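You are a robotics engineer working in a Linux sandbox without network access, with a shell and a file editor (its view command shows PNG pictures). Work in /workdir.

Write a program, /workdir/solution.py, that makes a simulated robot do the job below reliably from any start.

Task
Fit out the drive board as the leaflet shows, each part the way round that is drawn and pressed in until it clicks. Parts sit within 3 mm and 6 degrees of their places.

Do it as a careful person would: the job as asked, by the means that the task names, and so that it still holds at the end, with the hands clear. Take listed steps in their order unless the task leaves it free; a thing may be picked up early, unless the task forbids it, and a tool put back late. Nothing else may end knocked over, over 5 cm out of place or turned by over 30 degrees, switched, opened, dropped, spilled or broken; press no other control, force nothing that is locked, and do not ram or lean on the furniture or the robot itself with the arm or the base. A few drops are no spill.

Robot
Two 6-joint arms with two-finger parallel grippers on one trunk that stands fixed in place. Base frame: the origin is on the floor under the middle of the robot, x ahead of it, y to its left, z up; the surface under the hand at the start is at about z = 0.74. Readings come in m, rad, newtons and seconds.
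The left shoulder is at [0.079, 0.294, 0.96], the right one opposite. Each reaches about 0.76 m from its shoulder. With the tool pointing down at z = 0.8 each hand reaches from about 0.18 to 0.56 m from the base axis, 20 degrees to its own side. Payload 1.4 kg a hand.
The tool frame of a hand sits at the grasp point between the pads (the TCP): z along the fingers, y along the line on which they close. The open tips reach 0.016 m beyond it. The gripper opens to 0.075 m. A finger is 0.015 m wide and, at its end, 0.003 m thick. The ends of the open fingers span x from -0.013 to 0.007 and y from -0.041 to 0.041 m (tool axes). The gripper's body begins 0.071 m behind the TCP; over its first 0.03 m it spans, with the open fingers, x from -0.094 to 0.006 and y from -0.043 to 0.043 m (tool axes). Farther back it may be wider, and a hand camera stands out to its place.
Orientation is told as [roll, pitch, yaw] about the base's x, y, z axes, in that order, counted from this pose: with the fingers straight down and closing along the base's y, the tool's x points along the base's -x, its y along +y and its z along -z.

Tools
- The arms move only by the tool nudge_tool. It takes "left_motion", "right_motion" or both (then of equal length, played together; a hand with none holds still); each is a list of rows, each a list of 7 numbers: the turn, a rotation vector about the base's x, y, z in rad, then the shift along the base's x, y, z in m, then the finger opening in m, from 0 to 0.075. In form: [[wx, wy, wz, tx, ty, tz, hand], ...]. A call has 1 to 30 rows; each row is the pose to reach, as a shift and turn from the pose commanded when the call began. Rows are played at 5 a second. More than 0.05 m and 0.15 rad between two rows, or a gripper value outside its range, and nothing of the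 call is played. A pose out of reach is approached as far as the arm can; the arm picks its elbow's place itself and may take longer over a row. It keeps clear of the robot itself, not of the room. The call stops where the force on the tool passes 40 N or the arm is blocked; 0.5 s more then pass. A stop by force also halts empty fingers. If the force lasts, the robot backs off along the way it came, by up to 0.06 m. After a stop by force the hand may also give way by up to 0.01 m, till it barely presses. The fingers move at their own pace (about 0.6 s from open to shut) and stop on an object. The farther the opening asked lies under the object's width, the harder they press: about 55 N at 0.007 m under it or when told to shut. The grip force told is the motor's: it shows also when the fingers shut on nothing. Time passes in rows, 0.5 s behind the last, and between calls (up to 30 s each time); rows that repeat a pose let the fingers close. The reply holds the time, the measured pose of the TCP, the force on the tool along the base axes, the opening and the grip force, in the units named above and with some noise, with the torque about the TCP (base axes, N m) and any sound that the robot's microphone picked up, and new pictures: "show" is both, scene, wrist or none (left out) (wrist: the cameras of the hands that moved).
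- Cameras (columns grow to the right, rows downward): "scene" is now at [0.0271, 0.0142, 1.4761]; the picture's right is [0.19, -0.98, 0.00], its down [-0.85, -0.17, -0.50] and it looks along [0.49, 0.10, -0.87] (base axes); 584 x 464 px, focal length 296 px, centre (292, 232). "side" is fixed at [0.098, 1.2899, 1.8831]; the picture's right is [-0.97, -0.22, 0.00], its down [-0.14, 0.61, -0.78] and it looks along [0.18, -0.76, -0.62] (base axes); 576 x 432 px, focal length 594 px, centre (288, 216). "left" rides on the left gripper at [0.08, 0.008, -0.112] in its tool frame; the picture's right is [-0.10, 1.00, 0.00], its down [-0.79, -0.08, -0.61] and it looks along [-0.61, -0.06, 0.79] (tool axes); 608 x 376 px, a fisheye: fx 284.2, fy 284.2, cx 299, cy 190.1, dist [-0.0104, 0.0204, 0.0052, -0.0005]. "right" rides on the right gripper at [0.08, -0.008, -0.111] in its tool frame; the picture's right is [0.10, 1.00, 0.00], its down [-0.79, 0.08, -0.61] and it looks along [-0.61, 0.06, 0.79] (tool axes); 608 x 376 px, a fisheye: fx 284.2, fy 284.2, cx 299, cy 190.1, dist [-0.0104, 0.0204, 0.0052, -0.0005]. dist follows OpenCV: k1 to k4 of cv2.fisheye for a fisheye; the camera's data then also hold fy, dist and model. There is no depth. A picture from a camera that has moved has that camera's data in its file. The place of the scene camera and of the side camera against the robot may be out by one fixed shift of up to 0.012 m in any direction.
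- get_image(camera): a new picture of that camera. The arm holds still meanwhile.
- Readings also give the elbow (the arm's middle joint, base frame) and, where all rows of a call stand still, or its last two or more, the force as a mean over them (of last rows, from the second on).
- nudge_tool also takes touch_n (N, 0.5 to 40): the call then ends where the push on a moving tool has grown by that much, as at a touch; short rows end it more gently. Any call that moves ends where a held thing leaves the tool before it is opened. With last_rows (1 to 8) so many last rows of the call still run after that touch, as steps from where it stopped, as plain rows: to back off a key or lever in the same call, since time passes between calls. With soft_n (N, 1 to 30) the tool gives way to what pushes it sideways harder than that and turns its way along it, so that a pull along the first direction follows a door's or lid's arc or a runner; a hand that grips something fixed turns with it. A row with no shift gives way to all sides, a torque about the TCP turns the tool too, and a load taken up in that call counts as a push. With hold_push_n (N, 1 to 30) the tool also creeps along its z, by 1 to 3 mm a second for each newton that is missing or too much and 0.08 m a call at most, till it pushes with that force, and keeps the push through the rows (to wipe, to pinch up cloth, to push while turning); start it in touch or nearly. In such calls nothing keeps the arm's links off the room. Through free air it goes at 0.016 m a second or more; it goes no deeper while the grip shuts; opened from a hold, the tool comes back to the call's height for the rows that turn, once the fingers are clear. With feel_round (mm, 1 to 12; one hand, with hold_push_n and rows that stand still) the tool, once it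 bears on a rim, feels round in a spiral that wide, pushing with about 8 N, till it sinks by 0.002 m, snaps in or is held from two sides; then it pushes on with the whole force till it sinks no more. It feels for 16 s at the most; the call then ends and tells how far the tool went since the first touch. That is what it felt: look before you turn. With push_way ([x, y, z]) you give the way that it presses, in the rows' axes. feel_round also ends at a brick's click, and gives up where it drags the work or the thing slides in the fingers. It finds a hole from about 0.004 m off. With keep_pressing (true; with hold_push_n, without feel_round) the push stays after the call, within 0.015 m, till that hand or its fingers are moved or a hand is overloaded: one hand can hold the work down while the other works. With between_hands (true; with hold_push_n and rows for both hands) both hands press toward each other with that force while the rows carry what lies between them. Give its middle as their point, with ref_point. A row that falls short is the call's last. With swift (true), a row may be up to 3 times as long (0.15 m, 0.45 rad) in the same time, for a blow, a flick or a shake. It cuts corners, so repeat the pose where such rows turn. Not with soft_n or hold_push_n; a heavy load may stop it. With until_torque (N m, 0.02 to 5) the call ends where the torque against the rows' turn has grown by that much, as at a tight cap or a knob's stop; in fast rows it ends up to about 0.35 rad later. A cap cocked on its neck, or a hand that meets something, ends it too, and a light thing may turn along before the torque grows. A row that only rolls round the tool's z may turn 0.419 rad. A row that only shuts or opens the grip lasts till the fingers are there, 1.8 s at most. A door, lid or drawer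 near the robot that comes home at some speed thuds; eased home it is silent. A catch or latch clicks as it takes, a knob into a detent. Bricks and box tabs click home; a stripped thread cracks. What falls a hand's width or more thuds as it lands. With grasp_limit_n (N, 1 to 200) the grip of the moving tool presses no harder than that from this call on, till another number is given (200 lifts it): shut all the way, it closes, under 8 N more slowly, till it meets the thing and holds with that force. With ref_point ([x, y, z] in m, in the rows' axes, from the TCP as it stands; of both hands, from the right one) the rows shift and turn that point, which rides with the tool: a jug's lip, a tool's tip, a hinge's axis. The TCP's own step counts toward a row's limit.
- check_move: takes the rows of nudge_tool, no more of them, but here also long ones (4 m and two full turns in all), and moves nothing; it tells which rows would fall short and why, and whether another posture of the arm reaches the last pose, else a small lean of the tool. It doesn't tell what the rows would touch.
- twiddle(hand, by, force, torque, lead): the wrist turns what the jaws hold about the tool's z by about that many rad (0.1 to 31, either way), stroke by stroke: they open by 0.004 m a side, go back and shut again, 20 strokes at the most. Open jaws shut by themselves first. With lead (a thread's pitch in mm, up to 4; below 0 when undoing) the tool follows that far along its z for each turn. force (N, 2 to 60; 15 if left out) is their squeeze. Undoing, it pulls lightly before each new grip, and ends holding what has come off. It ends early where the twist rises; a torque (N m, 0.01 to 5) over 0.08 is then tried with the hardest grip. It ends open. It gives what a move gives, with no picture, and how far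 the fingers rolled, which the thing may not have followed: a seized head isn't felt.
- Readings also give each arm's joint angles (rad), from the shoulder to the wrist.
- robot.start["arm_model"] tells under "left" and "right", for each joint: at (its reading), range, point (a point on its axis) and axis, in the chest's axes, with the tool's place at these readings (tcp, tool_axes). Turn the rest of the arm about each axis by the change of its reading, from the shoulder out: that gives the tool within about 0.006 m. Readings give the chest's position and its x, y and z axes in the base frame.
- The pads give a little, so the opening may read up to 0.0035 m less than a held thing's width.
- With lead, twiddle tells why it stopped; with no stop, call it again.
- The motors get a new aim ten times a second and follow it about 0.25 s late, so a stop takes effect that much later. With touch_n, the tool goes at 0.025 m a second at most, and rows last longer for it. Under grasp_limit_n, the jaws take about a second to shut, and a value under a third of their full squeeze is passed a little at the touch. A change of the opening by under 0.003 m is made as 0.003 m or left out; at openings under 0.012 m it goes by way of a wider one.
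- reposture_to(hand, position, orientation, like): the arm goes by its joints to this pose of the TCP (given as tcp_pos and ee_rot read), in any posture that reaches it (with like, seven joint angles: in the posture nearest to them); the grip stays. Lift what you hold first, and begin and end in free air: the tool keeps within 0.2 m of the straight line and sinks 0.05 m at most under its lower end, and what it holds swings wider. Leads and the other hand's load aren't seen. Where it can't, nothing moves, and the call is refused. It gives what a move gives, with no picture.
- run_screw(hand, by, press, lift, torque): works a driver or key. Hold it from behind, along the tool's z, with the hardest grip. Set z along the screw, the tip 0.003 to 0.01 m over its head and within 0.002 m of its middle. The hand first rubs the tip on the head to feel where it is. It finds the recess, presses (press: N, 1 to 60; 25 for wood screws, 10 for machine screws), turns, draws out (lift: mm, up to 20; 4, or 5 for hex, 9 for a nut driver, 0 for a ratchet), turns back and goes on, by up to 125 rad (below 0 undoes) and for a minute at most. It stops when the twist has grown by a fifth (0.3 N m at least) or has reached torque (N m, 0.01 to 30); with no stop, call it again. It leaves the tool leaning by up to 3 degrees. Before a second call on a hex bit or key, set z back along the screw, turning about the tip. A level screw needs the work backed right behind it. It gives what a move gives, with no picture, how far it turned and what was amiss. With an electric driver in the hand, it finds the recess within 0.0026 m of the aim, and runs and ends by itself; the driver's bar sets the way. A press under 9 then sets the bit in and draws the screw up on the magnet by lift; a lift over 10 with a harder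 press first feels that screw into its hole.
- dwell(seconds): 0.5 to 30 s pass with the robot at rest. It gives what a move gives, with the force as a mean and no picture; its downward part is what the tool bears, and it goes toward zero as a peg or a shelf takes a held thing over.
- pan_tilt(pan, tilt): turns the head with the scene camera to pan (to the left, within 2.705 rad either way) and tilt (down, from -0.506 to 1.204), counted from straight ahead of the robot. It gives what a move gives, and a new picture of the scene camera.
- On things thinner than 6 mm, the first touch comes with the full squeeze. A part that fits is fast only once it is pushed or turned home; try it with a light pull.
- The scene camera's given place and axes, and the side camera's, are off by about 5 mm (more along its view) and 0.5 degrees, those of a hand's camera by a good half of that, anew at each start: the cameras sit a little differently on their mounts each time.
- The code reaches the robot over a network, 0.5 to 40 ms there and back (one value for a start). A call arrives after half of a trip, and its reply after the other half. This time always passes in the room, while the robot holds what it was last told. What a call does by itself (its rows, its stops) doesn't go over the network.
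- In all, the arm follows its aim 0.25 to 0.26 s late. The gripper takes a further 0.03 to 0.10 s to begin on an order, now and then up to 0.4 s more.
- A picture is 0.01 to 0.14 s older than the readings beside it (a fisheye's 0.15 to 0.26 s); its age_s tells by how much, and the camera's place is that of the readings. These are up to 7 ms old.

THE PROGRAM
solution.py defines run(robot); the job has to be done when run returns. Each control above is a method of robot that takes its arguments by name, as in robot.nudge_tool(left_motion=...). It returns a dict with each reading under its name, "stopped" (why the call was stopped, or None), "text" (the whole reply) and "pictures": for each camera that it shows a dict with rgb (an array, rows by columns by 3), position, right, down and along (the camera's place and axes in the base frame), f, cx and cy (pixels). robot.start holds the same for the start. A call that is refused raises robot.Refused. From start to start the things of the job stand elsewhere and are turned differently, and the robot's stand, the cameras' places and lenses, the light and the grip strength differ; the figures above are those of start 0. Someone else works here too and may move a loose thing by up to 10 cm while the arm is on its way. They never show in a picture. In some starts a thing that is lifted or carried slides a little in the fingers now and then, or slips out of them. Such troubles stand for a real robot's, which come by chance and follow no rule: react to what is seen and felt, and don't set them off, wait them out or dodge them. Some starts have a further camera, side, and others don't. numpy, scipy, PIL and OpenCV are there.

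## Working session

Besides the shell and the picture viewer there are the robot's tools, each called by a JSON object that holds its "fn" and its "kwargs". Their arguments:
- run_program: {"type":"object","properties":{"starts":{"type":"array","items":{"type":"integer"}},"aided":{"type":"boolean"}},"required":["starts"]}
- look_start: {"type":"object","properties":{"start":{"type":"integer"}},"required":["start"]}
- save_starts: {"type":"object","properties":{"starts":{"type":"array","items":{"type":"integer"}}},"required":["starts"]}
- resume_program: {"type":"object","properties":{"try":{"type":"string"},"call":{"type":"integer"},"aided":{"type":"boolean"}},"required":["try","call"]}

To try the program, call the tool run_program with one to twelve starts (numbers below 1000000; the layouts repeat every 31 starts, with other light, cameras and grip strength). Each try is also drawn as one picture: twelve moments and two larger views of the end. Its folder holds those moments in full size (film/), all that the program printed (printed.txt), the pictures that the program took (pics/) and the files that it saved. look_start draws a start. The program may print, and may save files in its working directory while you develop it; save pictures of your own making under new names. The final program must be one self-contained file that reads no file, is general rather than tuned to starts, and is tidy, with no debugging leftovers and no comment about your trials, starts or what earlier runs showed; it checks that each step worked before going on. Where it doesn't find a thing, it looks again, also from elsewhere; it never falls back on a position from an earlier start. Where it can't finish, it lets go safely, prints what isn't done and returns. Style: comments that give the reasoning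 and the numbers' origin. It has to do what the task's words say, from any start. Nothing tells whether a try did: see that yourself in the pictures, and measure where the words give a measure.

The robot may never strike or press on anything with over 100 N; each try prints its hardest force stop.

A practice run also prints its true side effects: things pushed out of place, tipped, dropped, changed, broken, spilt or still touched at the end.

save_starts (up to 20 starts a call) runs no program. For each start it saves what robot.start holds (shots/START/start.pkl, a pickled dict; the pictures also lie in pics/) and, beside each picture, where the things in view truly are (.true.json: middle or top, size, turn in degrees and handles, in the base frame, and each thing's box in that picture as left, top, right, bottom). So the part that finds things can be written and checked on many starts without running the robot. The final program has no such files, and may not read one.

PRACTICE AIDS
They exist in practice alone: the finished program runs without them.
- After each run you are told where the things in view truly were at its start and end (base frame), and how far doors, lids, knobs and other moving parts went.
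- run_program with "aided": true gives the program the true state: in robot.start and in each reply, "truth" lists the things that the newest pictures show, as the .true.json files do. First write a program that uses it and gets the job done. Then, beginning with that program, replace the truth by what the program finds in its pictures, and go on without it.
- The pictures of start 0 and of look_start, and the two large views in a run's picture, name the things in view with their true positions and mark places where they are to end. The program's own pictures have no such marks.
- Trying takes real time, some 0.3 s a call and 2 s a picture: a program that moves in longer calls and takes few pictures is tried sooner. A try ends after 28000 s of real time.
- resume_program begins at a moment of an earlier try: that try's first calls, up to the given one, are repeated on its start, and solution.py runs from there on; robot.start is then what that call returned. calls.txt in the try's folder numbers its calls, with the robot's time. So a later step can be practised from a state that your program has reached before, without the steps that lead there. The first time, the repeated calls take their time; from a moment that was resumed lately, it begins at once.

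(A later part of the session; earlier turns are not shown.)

```bash
cd /workdir && cat src/d_vision.py
```

```text
# ---------------------------------------------------------------- pictures and fitting


def tone(rgb):
    """Log colour as (lightness, red-green, blue-green). Lightness counts less, since shade changes it."""
    c = np.log(np.maximum(rgb, 0) + 14.0)
    return np.stack([0.2 * c.sum(-1), c[..., 0] - c[..., 1], c[..., 2] - c[..., 1]], -1)


class View:
    """One picture with its lens and the camera's pose in the world."""

    def __init__(self, picture, T=None, gain=None):
        self.raw = np.asarray(picture["rgb"], np.float32)
        self.reliable_gain, self.gain = gain is not None, np.ones(3) if gain is None else gain
        self.rgb = self.raw * np.float32(self.gain)
        self.f = np.array([picture["f"], picture.get("fy", picture["f"])])
        self.c = np.array([picture["cx"], picture["cy"]]) - 0.5
        self.k = picture.get("dist")
        self.told = pose(np.c_[picture["right"], picture["down"], picture["along"]], picture["position"])
        self.told[:3, :3] = Rotation.from_matrix(self.told[:3, :3]).as_matrix()
        self.T = self.told if T is None else T
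        self.hand = []  # the gripper's own shapes, in the camera's frame

    def bend(self, angle):
        a, k = angle ** 2, self.k
        return angle * (1 + a * (k[0] + a * (k[1] + a * (k[2] + a * k[3]))))

    def pixels(self, points):
        """Pixels of points that are given in the camera's frame."""
        if self.k is None:
            return self.c + self.f * points[..., :2] / np.maximum(points[..., 2:], 1e-6)
        r = np.hypot(points[..., :1], points[..., 1:2]) + 1e-12
        return self.c + self.f * points[..., :2] / r * self.bend(np.arctan2(r, points[..., 2:]))

    def project(self, points):
        return self.pixels((np.asarray(points, float) - self.T[:3, 3]) @ self.T[:3, :3])

    def rays(self, uv):
        xy = (np.reshape(uv, (-1, 2)) - self.c) / self.f
        if self.k is None:
            return unit(np.c_[xy, np.ones(len(xy))]) @ self.T[:3, :3].T
        r = np.linalg.norm(xy, axis=1, keepdims=True) + 1e-12
        table = np.linspace(0, 1.5, 600)
        angle = np.interp(r, self.bend(table), table)
        return np.c_[xy / r * np.sin(angle), np.cos(angle)] @ self.T[:3, :3].T

    def on_plane(self, uv, z):
        d = self.rays(uv)
        return self.T[:3, 3] + d * ((z - self.T[2, 3]) / np.minimum(d[:, 2:], -1e-3))

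    def shows(self, uv, margin=3):
        """Whether pixels lie in the picture and, for a fisheye, in its lit circle (1.03 focal lengths)."""
        size = np.array(self.rgb.shape[1::-1])
        inside = ((uv > margin) & (uv < size - 1 - margin)).all(-1)
        return inside if self.k is None else inside & (np.linalg.norm(uv - self.c, axis=-1) < 1.03 * self.f[0] - margin)

    def sample(self, uv, image=None):
        flat = np.float32(uv).reshape(-1, 2)
        count = len(flat)
        flat = np.vstack([flat, np.zeros((256 - count % 256, 2), np.float32)]).reshape(-1, 256, 2)
        out = cv2.remap(self.rgb if image is None else image, flat, None, cv2.INTER_CUBIC)
        return out.reshape(flat.shape[0] * 256, -1)[:count].reshape(*np.shape(uv)[:-1], -1)

    def with_hand(self, scene):
        return list(scene) + [(shape, self.T @ T) for shape, T in self.hand]


def painted(material, normal):
    """Expected colours of faces in each of their looks, between those of a side and those of a top."""
    up = np.clip(normal[..., 2:, None], 0, 1)
    return LOOKS[2 * material] * (1 - up) + LOOKS[2 * material + 1] * up


class Edges:
    """Where a shape's visible edges may lie in a picture: a few candidates on the normal of each edge point."""

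    def __init__(self, view, shape, T, others, reach):
        self.view = view
        points, ways = carry(T, shape.edge_points), shape.edge_ways @ T[:3, :3].T
        uv = view.project(points)
        along = view.project(points + 0.2 * MM * ways) - uv
        keep = np.flatnonzero(view.shows(uv, 4) & (np.linalg.norm(along, axis=1) > 0.03))
        uv, across = uv[keep], unit(along[keep])[:, ::-1] * [1, -1]
        # Rays to both sides tell what an edge parts. Edges with another within 1.6 px blur into it and are left out.
        probes = uv[:, None] + across[:, None] * np.array([-1.6, -0.15, 0.15, 1.6])[:, None]
        hits = cast(view.with_hand([(shape, T)] + list(others)), view.T[:3, 3], view.rays(probes))
        depth, thing, solid, material, normal = (h.reshape(len(keep), 4, *h.shape[1:]) for h in hits)
        alike = (material[:, 1:] == material[:, :-1]) & (np.abs(np.diff(normal, axis=1)).sum(-1) < 0.3)
        distance = np.linalg.norm(points[keep] - view.T[:3, 3], axis=1)[:, None]
        own = (thing == 0) & (solid == shape.edge_solid[keep, None]) & (np.abs(depth - distance) < 0.012 * distance)
        hidden = (depth[:, 1:3] < 0.988 * distance).any(1)
        good = alike[:, 0] & alike[:, 2] & ~alike[:, 1] & own[:, 1:3].any(1) & ~hidden
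        self.index = keep[good]
        self.points, self.uv, self.across = shape.edge_points[self.index], uv[good], across[good]
        material, normal = material[good, 1:3], normal[good, 1:3]
        self.crease = material[:, 0] == material[:, 1]
        self.offset, self.worth = self.search(material, tone(painted(material, normal)), reach)

    def search(self, material, expected, reach, most=3):
        if not len(self.uv):
            return np.zeros((2, 0, most))
        s = np.arange(-reach - 2, reach + 2.1, 0.5)
        line = self.uv[:, None] + self.across[:, None] * s[:, None]
        side = self.across[:, None, ::-1] * [0.8, -0.8]
        profile = self.view.sample(np.stack([line - side, line, line + side])).mean(0)
        step = np.linalg.norm(profile[:, 5:-3] - profile[:, 3:-5], axis=-1)
        low = np.linalg.norm(profile[:, 4:-4] - profile[:, 2:-6], axis=-1)
        high = np.linalg.norm(profile[:, 6:-2] - profile[:, 4:-4], axis=-1)
        peak = (step >= low) & (step > high)
        offset = s[4:-4] + 0.25 * (low - high) / np.minimum(low + high - 2 * step, -1e-6) * peak
        # An edge counts by its contrast and by how much more each side looks like its own face than the other side does.
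        sides = tone(np.stack([profile[:, 1:-7], profile[:, 7:-1]]))
        misses = sides[:, None, None] - np.float32(expected).transpose(1, 2, 0, 3)[None, :, :, :, None]
        miss = (np.sqrt(np.einsum("...k,...k", misses, misses)) + 0.2 * (1 - LOOK_ODDS)[:, None, None]).min(2)
        known = (material >= 0).T[:, :, None]
        better = (known[0] * (miss[1, 0] - miss[0, 0]) + known[1] * (miss[0, 1] - miss[1, 1])) / known.sum(0)
        worst = np.maximum(known[0] * miss[0, 0], known[1] * miss[1, 1])
        order = np.where(self.crease[:, None], 0.4, 1 / (1 + np.exp(-np.clip(better / 0.05, -20, 20))))
        worth = peak * step ** 2 / (step ** 2 + 14 ** 2) * order / (1 + (worst / 0.6) ** 4)
        best = np.argsort(-worth / (1 + (offset / (reach + 1)) ** 2), axis=1)[:, :most]
        return np.take_along_axis(offset, best, 1), np.take_along_axis(worth, best, 1)

    def travel(self, T):
        """How far (px) the edge points have moved along their normals with the shape at pose T."""
        return ((self.view.project(carry(T, self.points)) - self.uv) * self.across).sum(1)

    def match(self, T, spread):
        """For each edge point the way (px) to its likeliest candidate, and that candidate's weight."""
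        miss = self.offset - self.travel(T)[:, None]
        weight = self.worth / (1 + (miss / spread) ** 2) ** 2
        best = weight.argmax(1)[:, None]
        return np.take_along_axis(miss, best, 1)[:, 0], np.take_along_axis(weight, best, 1)[:, 0]


class Fit:
    """A fitted pose, the share of visible edge points that found their edge, their number, and the pose's information."""

    def __init__(self, T, share, count, information):
        self.T, self.share, self.count, self.information = T, share, count, information


def stiffness(turns, shifts, R=np.eye(3)):
    """Information matrix of a pose that is known to these deviations (degrees, mm) along the axes of R."""
    frame = np.kron(np.eye(2), R[:3, :3])
    deviation = np.r_[np.broadcast_to(turns, 3) * DEG, np.broadcast_to(shifts, 3) * MM]
    return frame @ np.diag(deviation ** -2.0) @ frame.T


def fit_edges(views, shape, T, prior, others=(), reaches=(6, 3), anchor=None):
    """Move a shape till its edges lie on those in the pictures; the prior holds it toward the anchor."""
    anchor = T if anchor is None else anchor
    for reach in reaches:
        found = [Edges(view, shape, T, others, reach) for view in views]
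        slopes = [np.stack([e.travel(twisted(T, 1e-4 * d)) for d in np.eye(6)], 1) / 1e-4 for e in found]
        J = np.vstack(slopes)
        for spread in np.geomspace(reach, 0.7, 8):
            miss, weight = np.hstack([e.match(T, spread) for e in found])
            # Neighbouring points share their errors, so each is taken as good to about a pixel only.
            information = J.T @ (J * weight[:, None])
            step = np.linalg.solve(information + prior, J.T @ (weight * miss) + prior @ twist_between(T, anchor))
            T = twisted(T, step)
    weight = np.hstack([e.match(T, 1.0)[1] for e in found])
    sharp = ~np.hstack([e.crease for e in found])
    return Fit(T, weight[sharp].sum() / max(sharp.sum(), 8), int(sharp.sum()), information)


def usual_colour(colours):
    """The commonest colour among samples, by a mean shift from their median."""
    tones = tone(colours)
    middle = np.median(tones, 0)
    for width in (0.25, 0.18, 0.12, 0.09, 0.07, 0.07):
        weight = np.exp(-0.5 * (((tones - middle) / [2, 1, 1] / width) ** 2).sum(1)) + 1e-12
        middle = weight @ tones / weight.sum()
    return weight @ colours / weight.sum()


def tone_scale(face, colour):
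    """The matrix that turns a miss in tone from a face's colour into deviations.

    Gloss and the camera's saturation change a colour's strength by a quarter, its hue much less. Dark faces are noisy,
    and light differs most on metal and on sides. The mat is the colour that pictures are balanced on.
    """
    _, a, b = tone(colour)
    strength, noise = np.hypot(a, b), 2.5 / (colour.mean() + 14)
    light = 0.2 if MATERIALS[face // 2] in ("steel", "gold", "black", "finger") or face % 2 == 0 else 0.16
    spread = (light, 0.06, 0.04) if face <= MAT_FACE else (light, 0.035 + noise + 0.27 * strength, 0.035 + noise + 0.08 * strength)
    c, s = unit(np.array([a + 1e-6, b]))
    return np.array([[1, 0, 0], [0, c, s], [0, -s, c]]) / np.array(spread)[:, None]


LOOK_TONES = np.float32(tone(LOOKS))
LOOK_SCALES = np.float32([[tone_scale(face, colour) for colour in looks] for face, looks in enumerate(LOOKS)])


def likeness(tones, face):
    """How much (0 to 1) some tones look like a face."""
    misses = [(tones - usual) @ scale.T for usual, scale in zip(LOOK_TONES[face], LOOK_SCALES[face])]
    return np.maximum.reduce([odds * np.exp(-0.5 * np.einsum("...k,...k", m, m)) for odds, m in zip(LOOK_ODDS, misses)])


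def ordinariness(tones, faces):
    """How much pixels look like the mat, lit or in shade, or like whatever else is known to be there."""
    result = np.maximum(likeness(tones, MAT_FACE), likeness(tones, MAT_SHADE))
    for face in np.unique(faces[faces > MAT_FACE]):
        where = faces == face
        result[where] = np.maximum(result[where], likeness(tones[where], face))
    return result


def faces_of(hits):
    return np.where(hits[3] >= 0, 2 * hits[3] + (hits[4][:, 2] > 0.5), -1)


class Patch:
    """A square piece of a picture round a point, for laying drawings of a shape over it at every shift up to a reach."""

    def __init__(self, view, point, radius, reach, others=(), size=22):
        self.view, self.point = view, point
        distance = np.linalg.norm(point - view.T[:3, 3])
        per_metre = view.f[0] / distance * (1.15 if view.k is not None else 1.35)
        self.stride = max(1.0, radius * per_metre / size)
        inner, self.play = (int(r * per_metre / self.stride) + 1 for r in (radius, reach))
        steps = np.arange(-inner - self.play, inner + self.play + 1) * self.stride
        self.centre = view.project(point)
        uv = self.centre + np.stack(np.meshgrid(steps, steps), -1)
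        self.tones = tone(view.sample(uv, cv2.GaussianBlur(view.rgb, (0, 0), 0.3 * self.stride)))
        self.rays = view.rays(uv[self.play:-self.play, self.play:-self.play])
        self.side = 2 * inner + 1
        hits = cast(view.with_hand(others), view.T[:3, 3], view.rays(uv))
        behind = faces_of(hits).reshape(uv.shape[:2])
        self.open = view.shows(uv, 1) & (hits[0].reshape(uv.shape[:2]) > distance - 0.3 * radius)
        self.without, self.evidence = ordinariness(self.tones, behind), {}

    def best(self, shape, T):
        """The best shift for a shape at a pose: the evidence for it there (log odds times pixels), and its pixel."""
        faces = faces_of(cast([(shape, T)], self.view.T[:3, 3], self.rays)).reshape(self.side, self.side)
        total = np.zeros((2 * self.play + 1,) * 2, np.float32)
        for face in np.unique(faces[faces >= 0]):
            if face not in self.evidence:
                odds = (likeness(self.tones, face) + 0.04) / (self.without + 0.1)
                self.evidence[face] = np.float32(np.log(odds) * self.open)
            total += cv2.matchTemplate(self.evidence[face], np.float32(faces == face), cv2.TM_CCORR)
        _, score, _, at = cv2.minMaxLoc(total)
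        return score / max((faces >= 0).sum(), 1), score * self.stride ** 2, self.centre + (np.array(at) - self.play) * self.stride

    def slide(self, shape, T):
        """As best, but with the pose slid level to where it fits."""
        mean, score, pixel = self.best(shape, T)
        return mean, score, shifted(T, self.view.on_plane(pixel, self.point[2])[0] - self.point)

    def preference(self, shape, A, B):
        """How much better pose A explains the colours than pose B, where both cover the picture."""
        inner = np.s_[self.play:-self.play, self.play:-self.play]
        hits = [cast([(shape, T)], self.view.T[:3, 3], self.rays) for T in (A, B)]
        misses = [((tone(painted(h[3], h[4])[:, 0]) - self.tones[inner].reshape(-1, 3)) ** 2).sum(1) for h in hits]
        both = (hits[0][3] >= 0) & (hits[1][3] >= 0) & self.open[inner].ravel()
        return (misses[1] - misses[0])[both].sum() * self.stride ** 2
```

```bash
cd /workdir && cat src/e_arm.py
```

```text
# ---------------------------------------------------------------- the arms
# Lengths and joint ranges are those of robot.start["arm_model"]. Joints are counted here as: swing of the arm's
# plane, shoulder, elbow, wrist pitch, wrist yaw and roll.

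SIDES = dict(left=1, right=-1)
DOWN = np.diag([-1.0, 1.0, -1.0])
UPPER_ARM, FOREARM, FOREARM_BEND = 0.264, np.hypot(0.245, 0.06), np.arctan2(0.06, 0.245)
LINKS = np.array([(0, 0, 0), (0.02, 0, 0), (0, 0, UPPER_ARM), (0.245, 0, 0.06), (0, 0, -0.074), (0, 0, 0)])
AXES = np.array([EZ, EY, EY, EY, EX, EZ])
ZEROS = np.array([0, 0, np.pi / 2, np.pi / 2, 0, 0])
WRIST_TO_TOOL = pose(DOWN, (-0.044, 0, -0.1663))
LOWEST = np.array([-2.58, -1.535, FOREARM_BEND, -1.535, -1.535, -2.059])
HIGHEST = np.array([2.58, 2.059, 3.054, 1.535, 1.535, 2.059])
# Rough masses (kg) and their places in each link. They only give the pattern of the sag, whose size is fitted.
MASSES = np.array([0, 1.24, 0.85, 0.46, 0.35, 0.6])
MASS_PLACES = np.array([(0, 0, 0), (0, 0, 0.13), (0.12, 0, 0.055), (0.02, 0, -0.05), (0, 0, -0.03), (0, 0, -0.085)])
# Torque per angle (N m / rad) by which a joint is held off its aim, from the readings while pressing on the board.
JOINT_STIFFNESS = np.array([370, 370, 370, 12, 12, 12])
WIDEST = 0.075


def shoulder(side):
    return np.array([0.06, 0.3 * side, 0.96])


def aimed(heading, lean):
    """The tool's axes with the fingers leaning from straight down toward the heading, camera underneath."""
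    return turn(EZ * heading) @ turn(-EY * lean) @ DOWN


def attitudes(headings, leans, rolls=(0,)):
    """The same for all pairings of some angles (degrees), and rolled about the fingers."""
    return np.array([aimed(h * DEG, a * DEG) @ turn(EZ * r * DEG) for h, a, r in itertools.product(headings, leans, rolls)])


def outward(side, point):
    """The turn that points the base's x from a shoulder toward a point."""
    x, y, _ = point - shoulder(side)
    return turn(EZ * np.arctan2(y, x))


def link_frames(side, q):
    frames = [pose(p=shoulder(side))]
    for link, axis, angle in zip(LINKS, AXES, q - ZEROS):
        frames.append(frames[-1] @ pose(turn(axis * angle), link))
    return np.array(frames[1:] + [frames[-1] @ WRIST_TO_TOOL])


def joints_for(side, T):
    """Joint angles for a tool pose or a stack of them. Beyond its reach the elbow comes out straight."""
    wrist = T @ inverse(WRIST_TO_TOOL)
    x, y, z = np.moveaxis(wrist[..., :3, 3] - shoulder(side), -1, 0)
    swing = np.arctan2(y, x)
    c, s = np.cos(swing)[..., None], np.sin(swing)[..., None]
    out, across = c * wrist[..., 0, :] + s * wrist[..., 1, :], c * wrist[..., 1, :] - s * wrist[..., 0, :]
    pitch = np.arctan2(out[..., 2], wrist[..., 2, 2])
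    r, z = np.hypot(x, y) - 0.02 + 0.074 * np.sin(pitch), z + 0.074 * np.cos(pitch)
    bend = np.arccos(np.clip((r * r + z * z - UPPER_ARM ** 2 - FOREARM ** 2) / (2 * UPPER_ARM * FOREARM), -1, 1))
    lift = np.arctan2(r, z) - np.arctan2(FOREARM * np.sin(bend), UPPER_ARM + FOREARM * np.cos(bend))
    elbow = bend + FOREARM_BEND
    return np.stack([swing, lift, elbow, pitch + np.pi - lift - elbow,
                     np.arcsin(np.clip(-across[..., 2], -1, 1)), np.arctan2(across[..., 0], across[..., 1])], -1)


def slack(q):
    """How far (rad) a posture is from the nearest joint stop. The elbow counts from 0.3 rad short of straight."""
    return np.minimum(q - LOWEST - [0, 0, 0.3, 0, 0, 0], HIGHEST - q).min(-1)


class Errors:
    """How one arm's true tool pose differs from its readings, learnt from its camera's views of the board.

    Each joint has an offset, a sag under its load, play that the load takes up, and a scale error. The arm's foot may
    be shifted, and the tool a little shifted and turned on the wrist.
    """

    USUAL = np.r_[np.zeros(6), 0, 0.0005, 0.0005, 0.0045, 0.0125, 0, np.zeros(21)]
    SPREAD = np.r_[0.02, 0.02, 0.02, 0.04, 0.04, 0.04, 1e-6, 0.001, 0.001, 0.004, 0.006, 0.006, np.full(6, 0.003),
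                   np.full(6, 0.003), 0.008, 0.008, 0.003, np.full(3, 0.005), np.full(3, 0.0007)]
    # What the model leaves unexplained, from one posture to the next.
    SCATTER = np.diag(np.r_[np.full(3, 0.15 * DEG), np.full(3, 0.5 * MM)] ** 2)

    def __init__(self, side):
        self.side, self.values, self.sights = side, self.USUAL.copy(), []
        self.covariance = np.diag(self.SPREAD ** 2)

    def posture(self, reading):
        """The joint angles of a reading, and what each of a joint's four errors is multiplied with there."""
        q = joints_for(self.side, reading)
        frames = link_frames(self.side, q)[:6]
        places = np.array([carry(F, p) for F, p in zip(frames, MASS_PLACES)])
        loads = np.array([np.cross(-9.81 * MASSES[j:] @ (places[j:] - F[:3, 3]), EZ) @ F[:3, :3] @ AXES[j]
                          for j, F in enumerate(frames)])
        return q, np.array([np.ones(6), loads, np.tanh(loads / 0.1), q - [0, 0.7, 1.6, 0.3, 0, 0]])

    def predict(self, q, factors):
        """The true tool pose, and its twist for a change of each value."""
        frames = link_frames(self.side, q + (self.values[:24].reshape(4, 6) * factors).sum(0))
        T = frames[6] @ pose(turn(self.values[27:30]), self.values[30:])
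        axes = np.einsum("jab,jb->ja", frames[:6, :3, :3], AXES)
        by_joint = np.c_[axes, np.cross(axes, T[:3, 3] - frames[:6, :3, 3])].T
        slopes = np.hstack([by_joint * f for f in factors] + [np.eye(6)[:, 3:], np.kron(np.eye(2), T[:3, :3])])
        return shifted(T, self.values[24:27]), slopes

    def true(self, reading):
        return self.predict(*self.posture(reading))[0]

    def doubt(self, reading):
        slopes = self.predict(*self.posture(reading))[1]
        return slopes @ self.covariance @ slopes.T + self.SCATTER

    def joints_for(self, tools):
        """Roughly what the joints read at a true pose, or at a stack of them."""
        return joints_for(self.side, pose(p=-self.values[24:27]) @ tools) - self.values[:6]

    def reading_for(self, T):
        reading = link_frames(self.side, self.joints_for(T))[6]
        for _ in range(3):
            reading = twisted(reading, twist_between(self.true(reading), T))
        return reading

    def learn(self, reading, T, covariance):
        """Take in one more measured tool pose and fit the values again; sights that don't agree count less."""
        self.sights.append((*self.posture(reading), T, np.linalg.inv(covariance + self.SCATTER)))
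        for attempt in range(3):
            normal, pull = np.diag(self.SPREAD ** -2.0), (self.USUAL - self.values) / self.SPREAD ** 2
            for q, factors, seen, weight in self.sights:
                predicted, slopes = self.predict(q, factors)
                miss = twist_between(predicted, seen)
                weight = weight / (1 + (attempt > 0) * miss @ weight @ miss / 25)
                normal, pull = normal + slopes.T @ weight @ slopes, pull + slopes.T @ weight @ miss
            self.covariance = np.linalg.inv(normal)
            self.values = self.values + self.covariance @ pull


class Trouble(Exception):
    """A step didn't go as planned; the caller looks again and tries anew."""


def between(A, B, step=0.04):
    """Poses from A to B in steps that a row may take."""
    twist = twist_between(A, B)
    count = int(max(np.linalg.norm(twist[3:]) / step, np.linalg.norm(twist[:3]) / (3 * step))) + 1
    return [twisted(A, twist * (k + 1) / count) for k in range(count)]


class Arm:
    """One arm. Poses that come in and go out are true ones; readings stay inside."""

    def __init__(self, robot, name):
        self.robot, self.name, self.side = robot, name, SIDES[name]
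        self.errors, self.other = Errors(self.side), None
        self.jaws, self.gain, self.clicked, self.hindered = WIDEST, None, False, False
        self.local = np.zeros(6)  # what the newest picture adds to the learnt errors; good near this posture only
        # The thing in the jaws, the tool's pose in that thing's frame, the width held, and the planned hold's number.
        self.load = self.hold = self.width = self.meant = None
        self.take(robot.start)
        self.aim = self.reading  # the reading that the present command would lead to in free air
        self.mount = inverse(self.reading) @ View(robot.start["pictures"][name]).told

    def take(self, reply):
        self.reply = reply
        R = Rotation.from_euler("xyz", reply[self.name + "_ee_rot"]).as_matrix() @ DOWN
        self.reading = pose(R, reply[self.name + "_tcp_pos"])
        self.opening = reply[self.name + "_width"]

    @property
    def T(self):
        return twisted(self.errors.true(self.reading), self.local)

    @property
    def load_pose(self):
        return self.T @ inverse(self.hold)

    @property
    def has_lost_load(self):
        return self.load is not None and self.opening < self.width - 4 * MM

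    def check_load(self):
        if self.has_lost_load:
            raise Trouble(f"the {self.load.kind.name} has slipped out of the {self.name} hand")

    def reading_for(self, T):
        return self.errors.reading_for(twisted(T, -self.local))

    def ease(self, tools):
        """The slack of the posture for each of some true poses. The joints' stops are at their readings."""
        return slack(self.errors.joints_for(tools))

    def play(self, aims, jaws=None, **options):
        self.jaws = self.jaws if jaws is None else float(np.clip(jaws, 0, WIDEST))
        rows = [[*map(float, twist_between(self.aim, T)), self.jaws] for T in aims]
        reply = self.robot.nudge_tool(**{self.name + "_motion": rows}, **options)
        self.take(reply)
        self.other.take(reply)
        self.clicked |= "snap" in str(reply.get("heard"))
        # A row that the arm can't reach ends the call, and only the reply's text tells so.
        short = re.search(r"out of reach.*?row (\d+)", reply["text"])
        self.hindered |= bool(short)
        self.aim = self.reading if reply["stopped"] else [self.aim, *aims][int(short[1]) - 1 if short else -1]

    def wait(self, rows=1, jaws=None, **options):
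        self.play([self.aim] * rows, jaws, **options)

    def follow(self, readings, jaws=None):
        """Go through poses in free air. Counting the rows from the last reading takes out the arm's droop."""
        while len(readings):
            self.aim = self.reading
            readings = between(self.aim, readings[0], 0.045) + readings[1:]
            angles = np.array([gap(self.aim, T)[1] for T in readings[:30]])
            count = (np.cumsum(angles > 1.6) == 0).sum()
            self.play(readings[:count], jaws)
            self.check_load()
            distance, angle = gap(self.reading, readings[count - 1])
            if self.reply["stopped"] or distance > 0.025 or angle > 0.12:
                raise Trouble(f"the {self.name} arm fell short of its way")
            readings = readings[count:]

    def go(self, T, step=0.04, within=0.01, jaws=None):
        """A straight move in free air. Corrections go 0.7 of the way only, as joints that break loose overshoot."""
        target = self.reading_for(T)
        self.follow(between(self.reading, target, step), jaws)
        for _ in range(3):
            distance, angle = gap(self.reading, target)
            if distance > within or angle > 12 * within:
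                self.follow([twisted(self.reading, 0.7 * twist_between(self.reading, target))])

    def back_off(self, way, step=0.015):
        """A straight move out of a contact, where the arm may lag behind its command."""
        self.play(between(self.aim, shifted(self.reading, way), step))

    def bearing(self, reading, point, force):
        """The aim at which the arm, held at that reading, pushes straight down through a point of the tool's frame.

        The wrist is thirty times softer than the big joints, so an aim straight below would wind it up and tilt the
        part. Each joint is instead aimed ahead by its share of the load.
        """
        q = joints_for(self.side, reading)
        frames = link_frames(self.side, q)[:6]
        levers = np.cross(np.einsum("jab,jb->ja", frames[:, :3, :3], AXES), carry(reading, point) - frames[:, :3, 3])
        return link_frames(self.side, q - force * levers[:, 2] / JOINT_STIFFNESS)[6]

    def press(self, home, point, forces):
        """Push toward a pose, harder step by step, till something clicks; then ease off."""
        home, force = self.reading_for(home), 0
        for most in forces:
            here = shifted(home, EZ * (self.reading[2, 3] - 2 * MM - home[2, 3]))
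            ramp = [self.bearing(here, point, f) for f in np.arange(most, force - 1, -3)[::-1]]
            self.play(between(self.aim, ramp[0], 0.01) + ramp[1:] + ramp[-1:] * 2)
            force = most
            if self.clicked or self.hindered or self.reply["stopped"]:
                break
        rest = home if self.clicked else shifted(home, EZ * max(self.reading[2, 3] + 3 * MM - home[2, 3], 0))
        self.play(between(self.aim, rest, 0.015))

    def picture(self):
        """A view from the hand's camera. One row of rest first, as the picture is 0.26 s older than the readings."""
        self.wait(show="wrist")
        self.check_load()
        view = View(self.reply["pictures"][self.name], gain=self.gain)
        view.reading, view.opening = self.reading, self.opening
        self.place(view)
        return view

    def place(self, view):
        view.T = twisted(self.errors.true(view.reading), self.local) @ self.mount
        view.hand = seen_hand(inverse(self.mount), view.opening)

    def fit_mount(self, views):
        """The camera sits a few millimetres off its given place. Its own open fingers show where."""
        for view in views:
            view.T, view.hand = self.mount, []
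        fingers = both_fingers(views[0].opening)
        self.mount = inverse(fit_edges(views, fingers, np.eye(4), stiffness(0.05, 3), (), (12, 6, 3)).T) @ self.mount
```

```bash
cd /workdir && head -c 29000 src/f_plan.py
```

```text
# ---------------------------------------------------------------- room for the hand


def surface_points(solids, spacing):
    """Points about that far apart (mm) on the edges and faces of convex solids."""
    points = []
    for s in solids:
        for a, b, c in s.points[ConvexHull(s.points).simplices]:
            n = int(max(np.linalg.norm(b - a), np.linalg.norm(c - a)) / (0.3 * spacing * MM)) + 1
            u, v = np.array([(i, j) for i in range(n + 1) for j in range(n + 1 - i)]).T[..., None] / n
            points.append(a + u * (b - a) + v * (c - a))
    points = np.vstack([s.points for s in solids] + points)
    corners = sum(len(s.points) for s in solids)
    spread = np.unique(np.round(points / (spacing * MM)), axis=0, return_index=True)[1]
    return points[np.union1d(np.arange(corners), spread)]


# The hand's outline as the other hand's camera shows it from the side, and as the robot's description gives it.
TIP_RINGS = [(16, 3, 7, -7), (4.5, 5, 7, -13), (-14, 8.5, 7, -33.5)]
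ROOT_RINGS = [(-14, 8.5, 7, -33.5), (-32.5, 16, 7, -53.5), (-39.5, 19, 7, -63.5)], [(-40, 19, 7, -64), (-46, 23, 7, -94), (-62, 24, 7, -94)]
FINGERS = {side: Shape([s for rings in (TIP_RINGS, *ROOT_RINGS) for s in finger_solids(side, rings)], 100) for side in (1, -1)}
PALM = Shape([box((-94, 7), 86, (-101, -62), "finger"), box((-72, -16), 56, (-190, -101), "finger"),
              box((-16, 70), 10, (-130, -118), "finger"), box((67, 95), 40, (-126, -98), "finger")], 100)
TIP, ROOT = surface_points(FINGERS[1].solids[:2], 6), surface_points(FINGERS[1].solids[2:], 16)
BODY = surface_points(PALM.solids, 18)


def whole_hand(T, opening):
    return [(FINGERS[side], T @ pose(p=EY * side * opening / 2)) for side in (1, -1)] + [(PALM, T)]


@functools.lru_cache(64)
def hand_points(opening):
    """Points on the finger tips, and on the rest of the hand, in the tool's frame."""
    def pair(points):
        points = points + EY * opening / 2
        return np.vstack([points, points * [1, -1, 1]])
    return pair(TIP), np.vstack([pair(ROOT), BODY])


class Relief:
    """The height of everything on the bench, on a 1 mm grid. What is above it can be reached from straight above."""

    CORNER, SIZE = np.array([-0.1, -0.9]), (1200, 1800)

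    def __init__(self, scene, ground=BENCH):
        self.heights, self.grown = np.full(self.SIZE, BENCH, np.float32), {}
        solids = [carry(T, s.points) for shape, T in scene for s in shape.solids]
        for points in sorted(solids, key=lambda p: p[:, 2].max()):
            outline = cv2.convexHull(np.int32(np.round((points[:, 1::-1] - self.CORNER[::-1]) / MM)))
            cv2.fillConvexPoly(self.heights, outline, float(points[:, 2].max()))
        np.maximum(self.heights, ground, out=self.heights)

    def room(self, points, margin):
        """How high the lowest of the points (last but one axis) is over anything within the margin (mm) beside it."""
        cell = max(margin // 6, 1)
        if margin not in self.grown:
            coarse = cv2.dilate(self.heights, np.ones((cell, cell)), anchor=(0, 0))[::cell, ::cell]
            disc = cv2.getStructuringElement(cv2.MORPH_ELLIPSE, (2 * (margin // cell) + 1,) * 2)
            self.grown[margin] = cv2.dilate(coarse, disc)
        i, j = (np.clip(((points[..., k] - self.CORNER[k]) / MM + 0.5).astype(int), 0, self.SIZE[k] - 1) for k in (0, 1))
        return (points[..., 2] - self.grown[margin][i // cell, j // cell]).min(-1, initial=1)

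    def free_spots(self, region, count):
        """Places on the bare bench within a region (rows of its corners) that are farthest from anything else."""
        inside = np.zeros(self.SIZE, np.uint8)
        cv2.fillConvexPoly(inside, np.int32((region[:, 1::-1] - self.CORNER[::-1]) / MM), 1)
        room = cv2.distanceTransform(np.uint8(self.heights < BENCH + MM), cv2.DIST_L2, 5) * inside
        spots = []
        while len(spots) < count and room.max() > 30:
            i, j = np.unravel_index(room.argmax(), room.shape)
            spots.append(np.r_[self.CORNER + np.array([i, j]) * MM, BENCH])
            cv2.circle(room, (int(j), int(i)), 70, 0, -1)
        return spots


def arm_points(side, q):
    """Middles of balls, 50 mm in radius, that cover the forearm and the wrist's motors."""
    frames = link_frames(side, q)
    forearm = [frames[2, :3, 3] + f * (frames[3, :3, 3] - frames[2, :3, 3]) for f in (0.4, 0.6, 0.8, 1)]
    return np.array(forearm + [frames[4, :3, 3], carry(frames[4], (0.04, 0, 0))])


# ---------------------------------------------------------------- ways to hold a part


def box_clearance(solid, places, points):
    """For each place, how far some points about it stay from a box."""
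    low, high = solid.points.min(0), solid.points.max(0)
    apart = np.abs(np.float32(places - (low + high) / 2).T[..., None] + np.float32(points).T[:, None])
    return (apart - np.float32(high - low)[:, None, None] / 2).max(0).min(1)


def finger_section(z):
    """A finger's thickness and the x of its back (mm) at a height z (mm) of the tool's frame."""
    rings = np.array(TIP_RINGS + ROOT_RINGS[0][1:] + ROOT_RINGS[1])[::-1]
    return np.interp(z, rings[:, 0], rings[:, 1]), np.interp(z, rings[:, 0], rings[:, 3])


def hand_clearance(points, opening):
    """Roughly how far (m) the nearest of some points (last but one axis, in the tool's frame) is from the hand."""
    x, y, z = np.moveaxis(points / MM, -1, 0)
    thick, back = finger_section(z)
    out = np.abs(y) - opening / 2 / MM
    finger = np.maximum.reduce([x - 7, 0.75 * (back - x), -out, out - thick, z - 16])
    body = np.maximum.reduce([x - 7, -94 - x, np.abs(y) - 43, z + 62])
    camera = np.maximum.reduce([x - 95, -x, np.abs(y) - 25, z + 98])
    return np.minimum.reduce([finger, body, camera]).min(-1) * MM


class Holds:
    """The ways to hold one kind of part: tool poses in the part's frame, with the width and a cost for each.

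    The jaws close on two faces of a block, and the tool may lean any way about that axis. For each lean the pads are
    laid as far over the faces as the bench, in each resting pose, the socket, or room for a second hand allow.
    """

    def __init__(self, kind):
        depth = max(seat.depth for seat in SEATS if seat.kind is kind)
        floors = np.array([T[2] for T, _ in kind.rests])
        # The card's slot may be at the very edge of the reach, where each degree of lean counts.
        found, leans = [], np.arange(-180, 180, 3 if kind is CARD else 6) * DEG
        for (block, axis, plugging), sign, lean in itertools.product(kind.grips, (1, -1), leans):
            low, high = block.points.min(0), block.points.max(0)
            closing, face = np.eye(3)[axis], np.delete(np.eye(3), axis, 0)
            way = np.array([np.sin(lean), -np.cos(lean)]) @ face
            R = np.c_[np.cross(sign * closing, way), sign * closing, way]
            middle, width, size = (low + high) / 2, (high - low)[axis], face @ (high - low)

            def grid(reach, step):
                spans = [np.arange(-(r // step), r // step + 0.5) * step for r in reach]
                return middle + np.stack(np.meshgrid(*spans), -1).reshape(-1, 2) @ face

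            places, samples = grid(size / 2 + 8 * MM, 1.5 * MM) - 9 * MM * way, grid(size / 2 - 0.3 * MM, 2.3 * MM)
            x, _, z = np.moveaxis(np.float32(samples @ R / MM) - np.float32(places @ R / MM)[:, None], -1, 0)
            covered = (z < 16) & (z > -6) & (x < 7) & (x > np.minimum(-7 - 0.52 * (16 - z), 1.1 * z - 18))
            area = covered.sum(1) * 2.3 ** 2
            places, covered, area = places[area > 30], covered[area > 30], area[area > 30]
            pads = covered @ samples / covered.sum(1)[:, None]
            # A push goes straight through pads that lie over the block's middle; beside it, it would turn the part.
            cost = 60 / np.minimum(area, 200) + 0.04 * np.abs((pads - middle) @ face[0]) / MM + (plugging is None)
            tips, rest = (points @ R.T for points in hand_points(width + 2 * MM))
            for solid in kind.shape.solids:
                if np.abs(solid.points[:, axis] - middle[axis]).max() > width / 2 + 0.1 * MM:
                    cost += np.array([np.inf, 0.5, 0])[np.digitize(box_clearance(solid, places, tips), (1.5 * MM, 4 * MM))]
            room = np.minimum((tips @ floors[:, :3].T).min(0), (rest @ floors[:, :3].T).min(0) - 3 * MM)
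            room = places @ floors[:, :3].T + floors[:, 3] + room
            lowest = places[:, 2] + tips[:, 2].min()
            wishes = [[column] for column in room.T]
            if plugging is not None:
                wishes += [[column, lowest - depth - MM] for column in room.T] + [[lowest - depth - MM]]
                wishes += [[column, low[2] + 9 * MM - pads[:, 2]] for column in room.T] + [[lowest - high[2] + 15 * MM]]
            chosen = set()
            for wish, need in itertools.product(wishes, (1.5 * MM, 4.5 * MM)):
                fitting = np.where(np.min(wish, 0) > need, cost, np.inf)
                if len(fitting) and fitting.min() < np.inf:
                    chosen.add(fitting.argmin())
            # A leaning hand bends under the push and sees the socket at a flat angle.
            seating = np.inf if plugging is None or way[2] > -0.57 else plugging + 8 * (1 + way[2])
            found += [(pose(R, places[k]), width, cost[k], seating, room[k] > MM) for k in chosen]
        self.T, self.width, self.cost, self.seating, self.clears_bench = (np.array(column) for column in zip(*found))
        self.takers = np.flatnonzero((self.seating < 1.7) & (self.cost < 0.8))

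    def passing_costs(self, giver, width, need=2 * MM):
        """The cost of taking the part with each of the takers' holds, while another hand holds it like this.

        The robot doesn't let its hands come together if they point much the same way.
        """
        relative = inverse(giver) @ self.T[self.takers]
        clearance = np.where(relative[:, 2, 2] < np.cos(75 * DEG), np.inf, -1)
        for taken in np.unique(self.width[self.takers]):
            which = np.flatnonzero(self.width[self.takers] == taken)
            for own, other in ((width, taken + PASSING_PLAY), (width, taken), (width + PASSING_PLAY, taken)):
                for points in hand_points(other)[:1 + (other > taken)]:
                    which = which[clearance[which] > need]
                    clearance[which] = np.minimum(clearance[which], hand_clearance(carry_all(relative[which], points), own))
        return np.where(clearance > need, PASSING + 2 * np.exp(-np.abs(clearance) / (2.5 * MM)), np.inf)

    def passing(self):
        costs = np.full((len(self.T), len(self.takers)), np.inf)
        for k in np.flatnonzero(self.clears_bench.any(1) & (self.seating > 1.7) & (self.cost < 1)):
            costs[k] = self.passing_costs(self.T[k], self.width[k])
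        return costs


@functools.cache
def holds_of(kind):
    """All fuses have one shape."""
    return holds_of(BLUE) if kind in (GREEN, YELLOW) else Holds(kind)


# ---------------------------------------------------------------- choosing arm, hold and regrasps

HOVER = 0.04  # the hand comes straight down, and goes straight up, over this height
STANDOFF = pose(p=-0.07 * EZ)  # from here a hand comes up to the other one, and to here it draws back
PASSING_PLAY = 0.011  # by this much the jaws stand open while a part goes from hand to hand
# The cost of setting a part down once, and of passing it to the other hand, against 1 for a tight or stretched grasp.
REGRASP, PASSING = 2.5, 1.8


def pose_costs(arm, relief, tools, widths):
    """The cost of each tool pose: 0 at ease, more near a joint's stop or other things, infinite where it can't be."""
    ease = np.minimum(arm.ease(tools), arm.ease(pose(p=0.6 * HOVER * EZ) @ tools))
    cost = np.where(ease > 0.02, 1.5 * np.exp(-np.maximum(ease, 0) / 0.1), np.inf)
    widths = np.broadcast_to(widths, len(tools))
    for width in np.unique(widths):
        for play, tip_margin, margin, height, price in ((7, 2, 6, 3.5 * MM, np.inf), (14, 4, 14, 8 * MM, 0.7)):
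            which = np.flatnonzero((widths == width) & (cost < np.inf))
            tips, rest = (carry_all(tools[which], points) for points in hand_points(width + play * MM))
            cost[which[(relief.room(tips, tip_margin) < MM) | (relief.room(rest, margin) < height)]] += price
    return cost


class Pick:
    """A way to take a part: the hold's number, the tool's pose in the part's frame and the width that the jaws span."""

    def __init__(self, cost, arm, number, hold, span):
        self.cost, self.arm, self.number, self.hold, self.span = cost, arm, number, hold, span


class Plan:
    """The cheapest ways to bring a part to its seat: straight, through the other hand, or by way of the bench.

    A part that lies on its side is taken from above and passed to the other hand, which takes it by its head.
    Costs are tables by arm and hold.
    """

    def __init__(self, arms, seat, board, relief, spots, dislike):
        self.arms, self.seat, self.kind, self.relief, self.holds = arms, seat, seat.kind, relief, holds_of(seat.kind)
        self.goals = [board @ seat.T, board @ seat.T @ HALF_TURN][:1 + seat.kind.either_way]
        self.spots, self.dislike, self.cost = spots, dislike, self.holds.cost + dislike
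        seating = [self.seat_costs(arm, self.holds.T, self.holds.width).min(0) for arm in arms]
        self.seated = np.array(seating) + self.holds.seating + self.cost

    def seat_costs(self, arm, holds, widths):
        return np.array([pose_costs(arm, self.relief, goal @ holds, widths) for goal in self.goals])

    def passed(self):
        return (self.holds.passing + self.seated[::-1, None, self.holds.takers]).min(2, initial=np.inf) + self.cost

    def staging(self):
        """Resting poses on free spots, the cost of going on from each, and that of going there with each hold."""
        stages, costs = [np.zeros((0, 4, 4))], [np.zeros((0, *self.cost.shape))]
        for number, (rest, tip) in enumerate(self.kind.rests):
            usable = np.flatnonzero(self.holds.clears_bench[:, number])
            if tip < 20 * DEG or not len(usable) or not self.spots:
                continue
            rest = shifted(rest, -carry(rest, self.kind.middle) * [1, 1, 0])
            lying = np.array([pose(turn(EZ * a), spot) @ rest for spot in self.spots for a in np.arange(0, 360, 30) * DEG])
            tools, widths = (lying[:, None] @ self.holds.T[usable]).reshape(-1, 4, 4), np.tile(self.holds.width[usable], len(lying))
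            cost = np.full((len(lying), *self.cost.shape), np.inf)
            for k, arm in enumerate(self.arms):
                cost[:, k, usable] = pose_costs(arm, self.relief, tools, widths).reshape(len(lying), -1) + 0.1 / tip
            stages.append(lying)
            costs.append(cost)
        costs, staged = np.concatenate(costs), np.inf
        for _ in range(3):
            onward = (costs + np.minimum(np.minimum(self.seated, self.passed), staged)).min((1, 2), initial=30) + REGRASP
            staged = (costs + onward[:, None, None]).min(0, initial=np.inf) + self.cost
        return np.concatenate(stages), onward, staged

    def pick(self, T, aside):
        """The best way to take the part at pose T; with aside, only to put it down again."""
        holds = self.holds
        here = np.array([pose_costs(arm, self.relief, T @ holds.T, holds.width) for arm in self.arms])
        total = here + (np.inf if aside else self.seated)
        if here.min() < np.inf and not aside and total.min() > PASSING + 1:
            total = np.minimum(total, here + self.passed)
        if here.min() < np.inf and total.min() > REGRASP + self.seated.min() + 1.5:
            total = np.minimum(total, here + self.staging[2])
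        k, number = np.unravel_index(total.argmin(), total.shape)
        best = Pick(total.min(), self.arms[k], number, holds.T[number], holds.width[number])
        if best.cost > REGRASP + self.seated.min() + 5 and self.kind is not CARD:
            return min([best] + [self.askew(T, a * DEG) for a in (12, -12, 24, -24, 36, -36)], key=lambda pick: pick.cost)
        return best

    def askew(self, T, angle):
        """Where the hand can't get square to a part, it takes it askew, which is good enough to move it on the bench."""
        tools = turned(T, EZ * angle, carry(T, self.kind.middle)) @ self.holds.T
        points = carry(T, surface_points(self.kind.shape.solids, 5))
        lowest = carry_all(tools, TIP * [1, 0, 1])[..., 2].min(1)
        across = np.abs(np.einsum("hpa,ha->hp", points - tools[:, None, :3, 3], tools[:, :3, 1]))
        spans = np.ceil(np.where(points[:, 2] > lowest[:, None] - MM, across, 0).max(1) / (1.5 * MM)) * 3 * MM
        total = np.array([pose_costs(arm, self.relief, tools, spans) for arm in self.arms]) + self.staging[2]
        total[:, (spans > WIDEST - 0.01) | (np.abs(tools[:, 2, 1]) > 0.2)] = np.inf
        k, number = np.unravel_index(total.argmin(), total.shape)
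        return Pick(total.min() + 1.5 + 4 * abs(angle), self.arms[k], number, inverse(T) @ tools[number], spans[number])

    def seat_pose(self, arm):
        """The cost of plugging in the part as the arm truly holds it, and the part's pose when it is home."""
        costs = self.seat_costs(arm, arm.hold[None], arm.width)[:, 0] + self.holds.seating[arm.meant]
        return costs.min() + self.dislike[self.arms.index(arm), arm.meant], self.goals[costs.argmin()]

    def takers(self, arm):
        """Holds with which the other hand could take the part and plug it in, each with its cost, the best first."""
        costs = self.holds.passing_costs(arm.hold, arm.width) + self.seated[self.arms.index(arm.other), self.holds.takers]
        return [(costs[k], self.holds.takers[k]) for k in np.argsort(costs)[:8] if costs[k] < np.inf]

    def stage_pose(self, arm):
        """The cost of going on by way of the bench, and where to set the part down."""
        stages, onward, _ = self.staging
        # If the part sits so that the fingers would touch down first, it is let go from a little higher.
        for drop in (0, 0.003, 0.007):
            costs = pose_costs(arm, self.relief, pose(p=EZ * (drop + MM)) @ stages @ arm.hold, arm.width) + onward
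            if costs.min(initial=np.inf) < 30:
                return costs.min() + drop / 0.005, shifted(stages[costs.argmin()], EZ * drop)
        # With no resting pose for this hold, it is let go just over the bench from an upright hand and topples.
        points = np.vstack([carry(inverse(arm.hold), self.kind.shape.corners), *hand_points(arm.width)])
        axes = attitudes(range(-90, 91, 30), (0,))
        tools = poses(axes[:, None], np.reshape(self.spots, (-1, 3)) + EZ * (points[:, 2].max() + 2.5 * MM))
        costs = pose_costs(arm, self.relief, tools, arm.width) + 3 * REGRASP
        return (costs.min(), tools[costs.argmin()] @ inverse(arm.hold)) if len(costs) else (np.inf, None)


def meeting_pose(giver, hold, relief):
    """Where to hold a part so that the other hand can take it with that hold: low, at ease, the arms well apart."""
    turns = Rotation.random(4000, random_state=0).as_matrix()
    turns = turns[((turns @ giver.hold[:3, 2])[:, 2] < 0) & ((turns @ hold[:3, 2])[:, 2] < 0)]
    places = np.array(list(itertools.product((0.3, 0.36, 0.42), (-0.07, 0, 0.07), BENCH + np.array([0.11, 0.15, 0.2]))))
    meetings = poses(turns[:, None], places - (turns @ giver.load.kind.middle)[:, None])
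    hands = [(giver, giver.hold), (giver.other, hold)]
    cost = 6 * meetings[:, 2, 3] + 3 * meetings[:, 0, 3]
    for arm, H in hands:
        ease = np.minimum(arm.ease(meetings @ H), arm.ease(meetings @ H @ STANDOFF))
        cost += np.where(ease > 0.1, 3 * np.exp(-np.maximum(ease, 0) / 0.25), np.inf) + arm.side * (meetings @ H)[:, 1, 2]
    hand = np.vstack(hand_points(0.045))
    for k in np.argsort(cost)[:300]:
        T = meetings[k]
        if cost[k] < np.inf and all(is_free(relief, arm, T @ H @ back, hand) for arm, H in hands for back in (np.eye(4), STANDOFF)):
            if cdist(*(arm_points(arm.side, joints_for(arm.side, T @ H)) for arm, H in hands)).min() > 0.195:
                return T
    return None


# ---------------------------------------------------------------- sliding a part that no grasp can reach

# Shut fingers reach 0.06 m farther than a grasp, since they may lean far over with the camera rolled to the side.
STROKING = attitudes(range(-50, 51, 10), (20, 30, 38, 44, 48, 50, 52, 54, 57, 60, 64), (0, 45, -45, 60, -60, 75, -75, 90, -90, 105, -105))
GRASPING = attitudes((-20, 0, 20), range(0, 46, 9))
STROKE_CELL, RUN_UP = 0.008, 6
SHUT_TIPS = np.vstack([surface_points(FINGERS[side].solids[:2], 5) for side in (1, -1)])
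SHUT_REST = np.vstack([surface_points(FINGERS[side].solids[2:], 9) for side in (1, -1)] + [BODY])


def lowest_tips(axes):
    """For each attitude, the point of the shut finger tips (in the tool's frame) that touches down first."""
    corners = np.array([(x, y, 16) for x in (7, -7) for y in (3, -3)]) * MM
    weight = np.exp(-(corners @ axes[:, 2].T).T / (0.3 * MM))
    return weight @ corners / weight.sum(1, keepdims=True)


def tips_at(axes, points):
    """Tool poses that put the shut tips on each of the points, in each attitude."""
    return poses(axes[:, None], points - np.einsum("nab,nb->na", axes, lowest_tips(axes))[:, None])


def stroke_costs(arm, relief, axes, points):
    """The cost of having the tips on each point (columns) in each attitude (rows).

    At a price the elbow may be nearly straight, and the fingers may graze an edge.
    """
    tools = tips_at(axes, points)
    ease = arm.ease(tools) + 0.13
    cost, which = np.full(len(tools), np.inf), np.flatnonzero(ease > 0)
    tips, rest = (carry_all(tools[which], points) for points in (SHUT_TIPS, SHUT_REST))
    bare, ample = (np.minimum(relief.room(tips, margin), relief.room(rest, 2 * margin) - margin * MM) for margin in (0, 3))
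    tightness = np.exp(-np.clip(bare, -2 * MM, 1) / (3 * MM)) + 2 * np.exp(-np.maximum(ample, 0) / (4 * MM))
    cost[which] = np.where(bare > -1.5 * MM, 2 * np.exp(-ease[which] / 0.15) + tightness, np.inf)
    return cost.reshape(len(axes), -1)


def ways_out(arms, thing, relief):
    """On a grid about a part: the cost of sliding it from each cell to where it can be grasped, and each cell's toll."""
    centre, top = carry(thing.T, thing.kind.weight_centre), carry(thing.T, thing.kind.shape.corners)[:, 2].max()
    steps = np.arange(-30, 31) * STROKE_CELL
    cells = np.stack(np.broadcast_arrays(centre[0] + steps[:, None], centre[1] + steps[None], BENCH + MM), -1)
    # The part may rub along the board where it has to, but the way leads through the open where there is room.
    rubbing, narrow = (relief.room(cells[..., None, :], margin) < 0 for margin in (16, 26))
    rubbing[29:32, 29:32] = False
    open_cells = np.nonzero(~rubbing & (cells[..., 0] > 0.25))
    distance, toll = np.full((2, *rubbing.shape), np.inf)
    for arm in arms:
        axes, at = outward(arm.side, centre) @ GRASPING, cells[open_cells] + EZ * max(1.5 * MM, top - BENCH - 0.019)
        tools = tips_at(axes, at)
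        tools[:, :2, 3] += 3 * MM * tools[:, :2, 2]
        graspable = pose_costs(arm, relief, tools, round(2 * thing.kind.radius, 3)).reshape(len(axes), -1).min(0) < 1.4
        distance[open_cells] = np.where(graspable, 0, distance[open_cells])
        toll[open_cells] = np.where(np.linalg.norm((at - shoulder(arm.side))[:, :2], axis=1) < 0.745, 1 + narrow[open_cells], toll[open_cells])
    # Where it lies no grasp was found, whatever this rough test says.
    distance[np.hypot(steps[:, None], steps[None]) < 0.025] = np.inf
    for _ in range(90):
        distance = np.minimum(distance, toll + minimum_filter(distance, footprint=[[0, 1, 0], [1, 1, 1], [0, 1, 0]]))
        distance = np.minimum(distance, 1.41 * toll + minimum_filter(distance, 3))
    return distance, toll


class Stroke:
    """A straight way of the shut finger tips in one attitude, the force (N) they bear down with, and the part's shift."""

    def __init__(self, cost, arm=None, axes=None, way=None, force=0, shift=None):
        self.cost, self.arm, self.axes, self.way, self.force, self.shift = cost, arm, axes, way, force, shift


def contacts(arm, thing, relief, own):
    """Where the tips could move a part, the best first: cost, point, force (N) and the attitudes that suit.

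    They draw it along by its top, or push it with no force from above, as low as can be and just past its middle.
    """
    centre, top = carry(thing.T, thing.kind.weight_centre), own.heights.max()
    level, towards = thing.T[:3, np.argsort(np.abs(thing.T[2, :3]))[:2]], outward(arm.side, centre)
    found = [(z / 0.01, np.r_[centre[:2], BENCH + z] + 3 * MM * towards[:, 0], 0) for z in (0.005, 0.011, 0.017) if BENCH + z < top - 0.007]
    for offset in np.array(list(itertools.product((0, -7, 7, -10.5, 10.5), repeat=2))) * MM:
        point = np.r_[(centre + level @ offset)[:2], top]
        if all(own.room(point[None] + level @ step, 0) < 2 * MM for step in 2.5 * MM * np.vstack([np.eye(2), -np.eye(2)])):
            found.append((np.linalg.norm(offset) / 0.007 + (top - BENCH) / 0.008, point, 5))
    rated = []
    for price, point, force in found:
        costs = stroke_costs(arm, relief, towards @ STROKING, point[None])[:, 0]
        order = np.argsort(costs)[:40]
        rated.append((price + 2 * costs.min(), price, point, force, towards @ STROKING[order[costs[order] < np.inf]]))
    return [contact for cost, *contact in sorted(rated, key=lambda contact: contact[0]) if cost < np.inf]


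def plan_stroke(arms, thing, relief):
    """The best stroke for bringing a part toward a place where a hand can grasp it."""
    corners, own = carry(thing.T, thing.kind.shape.corners), Relief([(thing.kind.shape, thing.T)])
    height = corners[:, 2].max() - BENCH
    distance, toll = ways_out(arms, thing, relief)
    best = Stroke(np.inf)
    for arm in arms:
        options = contacts(arm, thing, relief, own)
        for heading in [turn(EZ * angle * DEG)[:, 0] for angle in range(0, 360, 15)]:
            index = tuple(np.round(30 + np.arange(18)[:, None] * heading[:2]).astype(int).T)
            left = distance[index] + 0.4 * np.cumsum(toll[index])
            # Drawn by its top, a part tips over unless its leading edge is about as far ahead as it is tall.
            draws = [option for option in options if option[2] and ((corners - option[1]) @ heading).max() > 0.8 * height]
            for price, point, force, axes in draws[:3] + [option for option in options if not option[2]]:
                # A pushed part turns off the tips after some 60 mm, and a tall one may roll over under them.
                most = 8 if not force else 5 if height > 0.017 else 17
                ends = [end for end in range(3, most + 1) if left[end] < min(left[0], best.cost - price)]
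                if not ends:
                    continue
                way = point + STROKE_CELL * np.arange(0 if force else -RUN_UP, ends[-1] + 1)[:, None] * heading
                costs, firsts = stroke_costs(arm, relief, axes, way), np.zeros(len(axes), int)
                if not force:
                    # The tips come down at the last place before the part that is clear of it.
                    clear = own.room(carry_all(tips_at(axes, way[:RUN_UP]), SHUT_TIPS), 3).reshape(len(axes), -1) > 2 * MM
                    firsts = np.where(clear, np.arange(RUN_UP), 0).max(1)
                    costs[~clear.any(1)] = np.inf
                for k, end in itertools.product(range(len(axes)), ends):
                    span = slice(firsts[k], firsts[k] + end + 1 + (not force))
                    cost = costs[k, span].max() + costs[k, span].mean() + left[end] + price
                    if cost < best.cost:
                        best = Stroke(cost, arm, axes[k], way[span], force, end * STROKE_CELL * heading)
    return best
```

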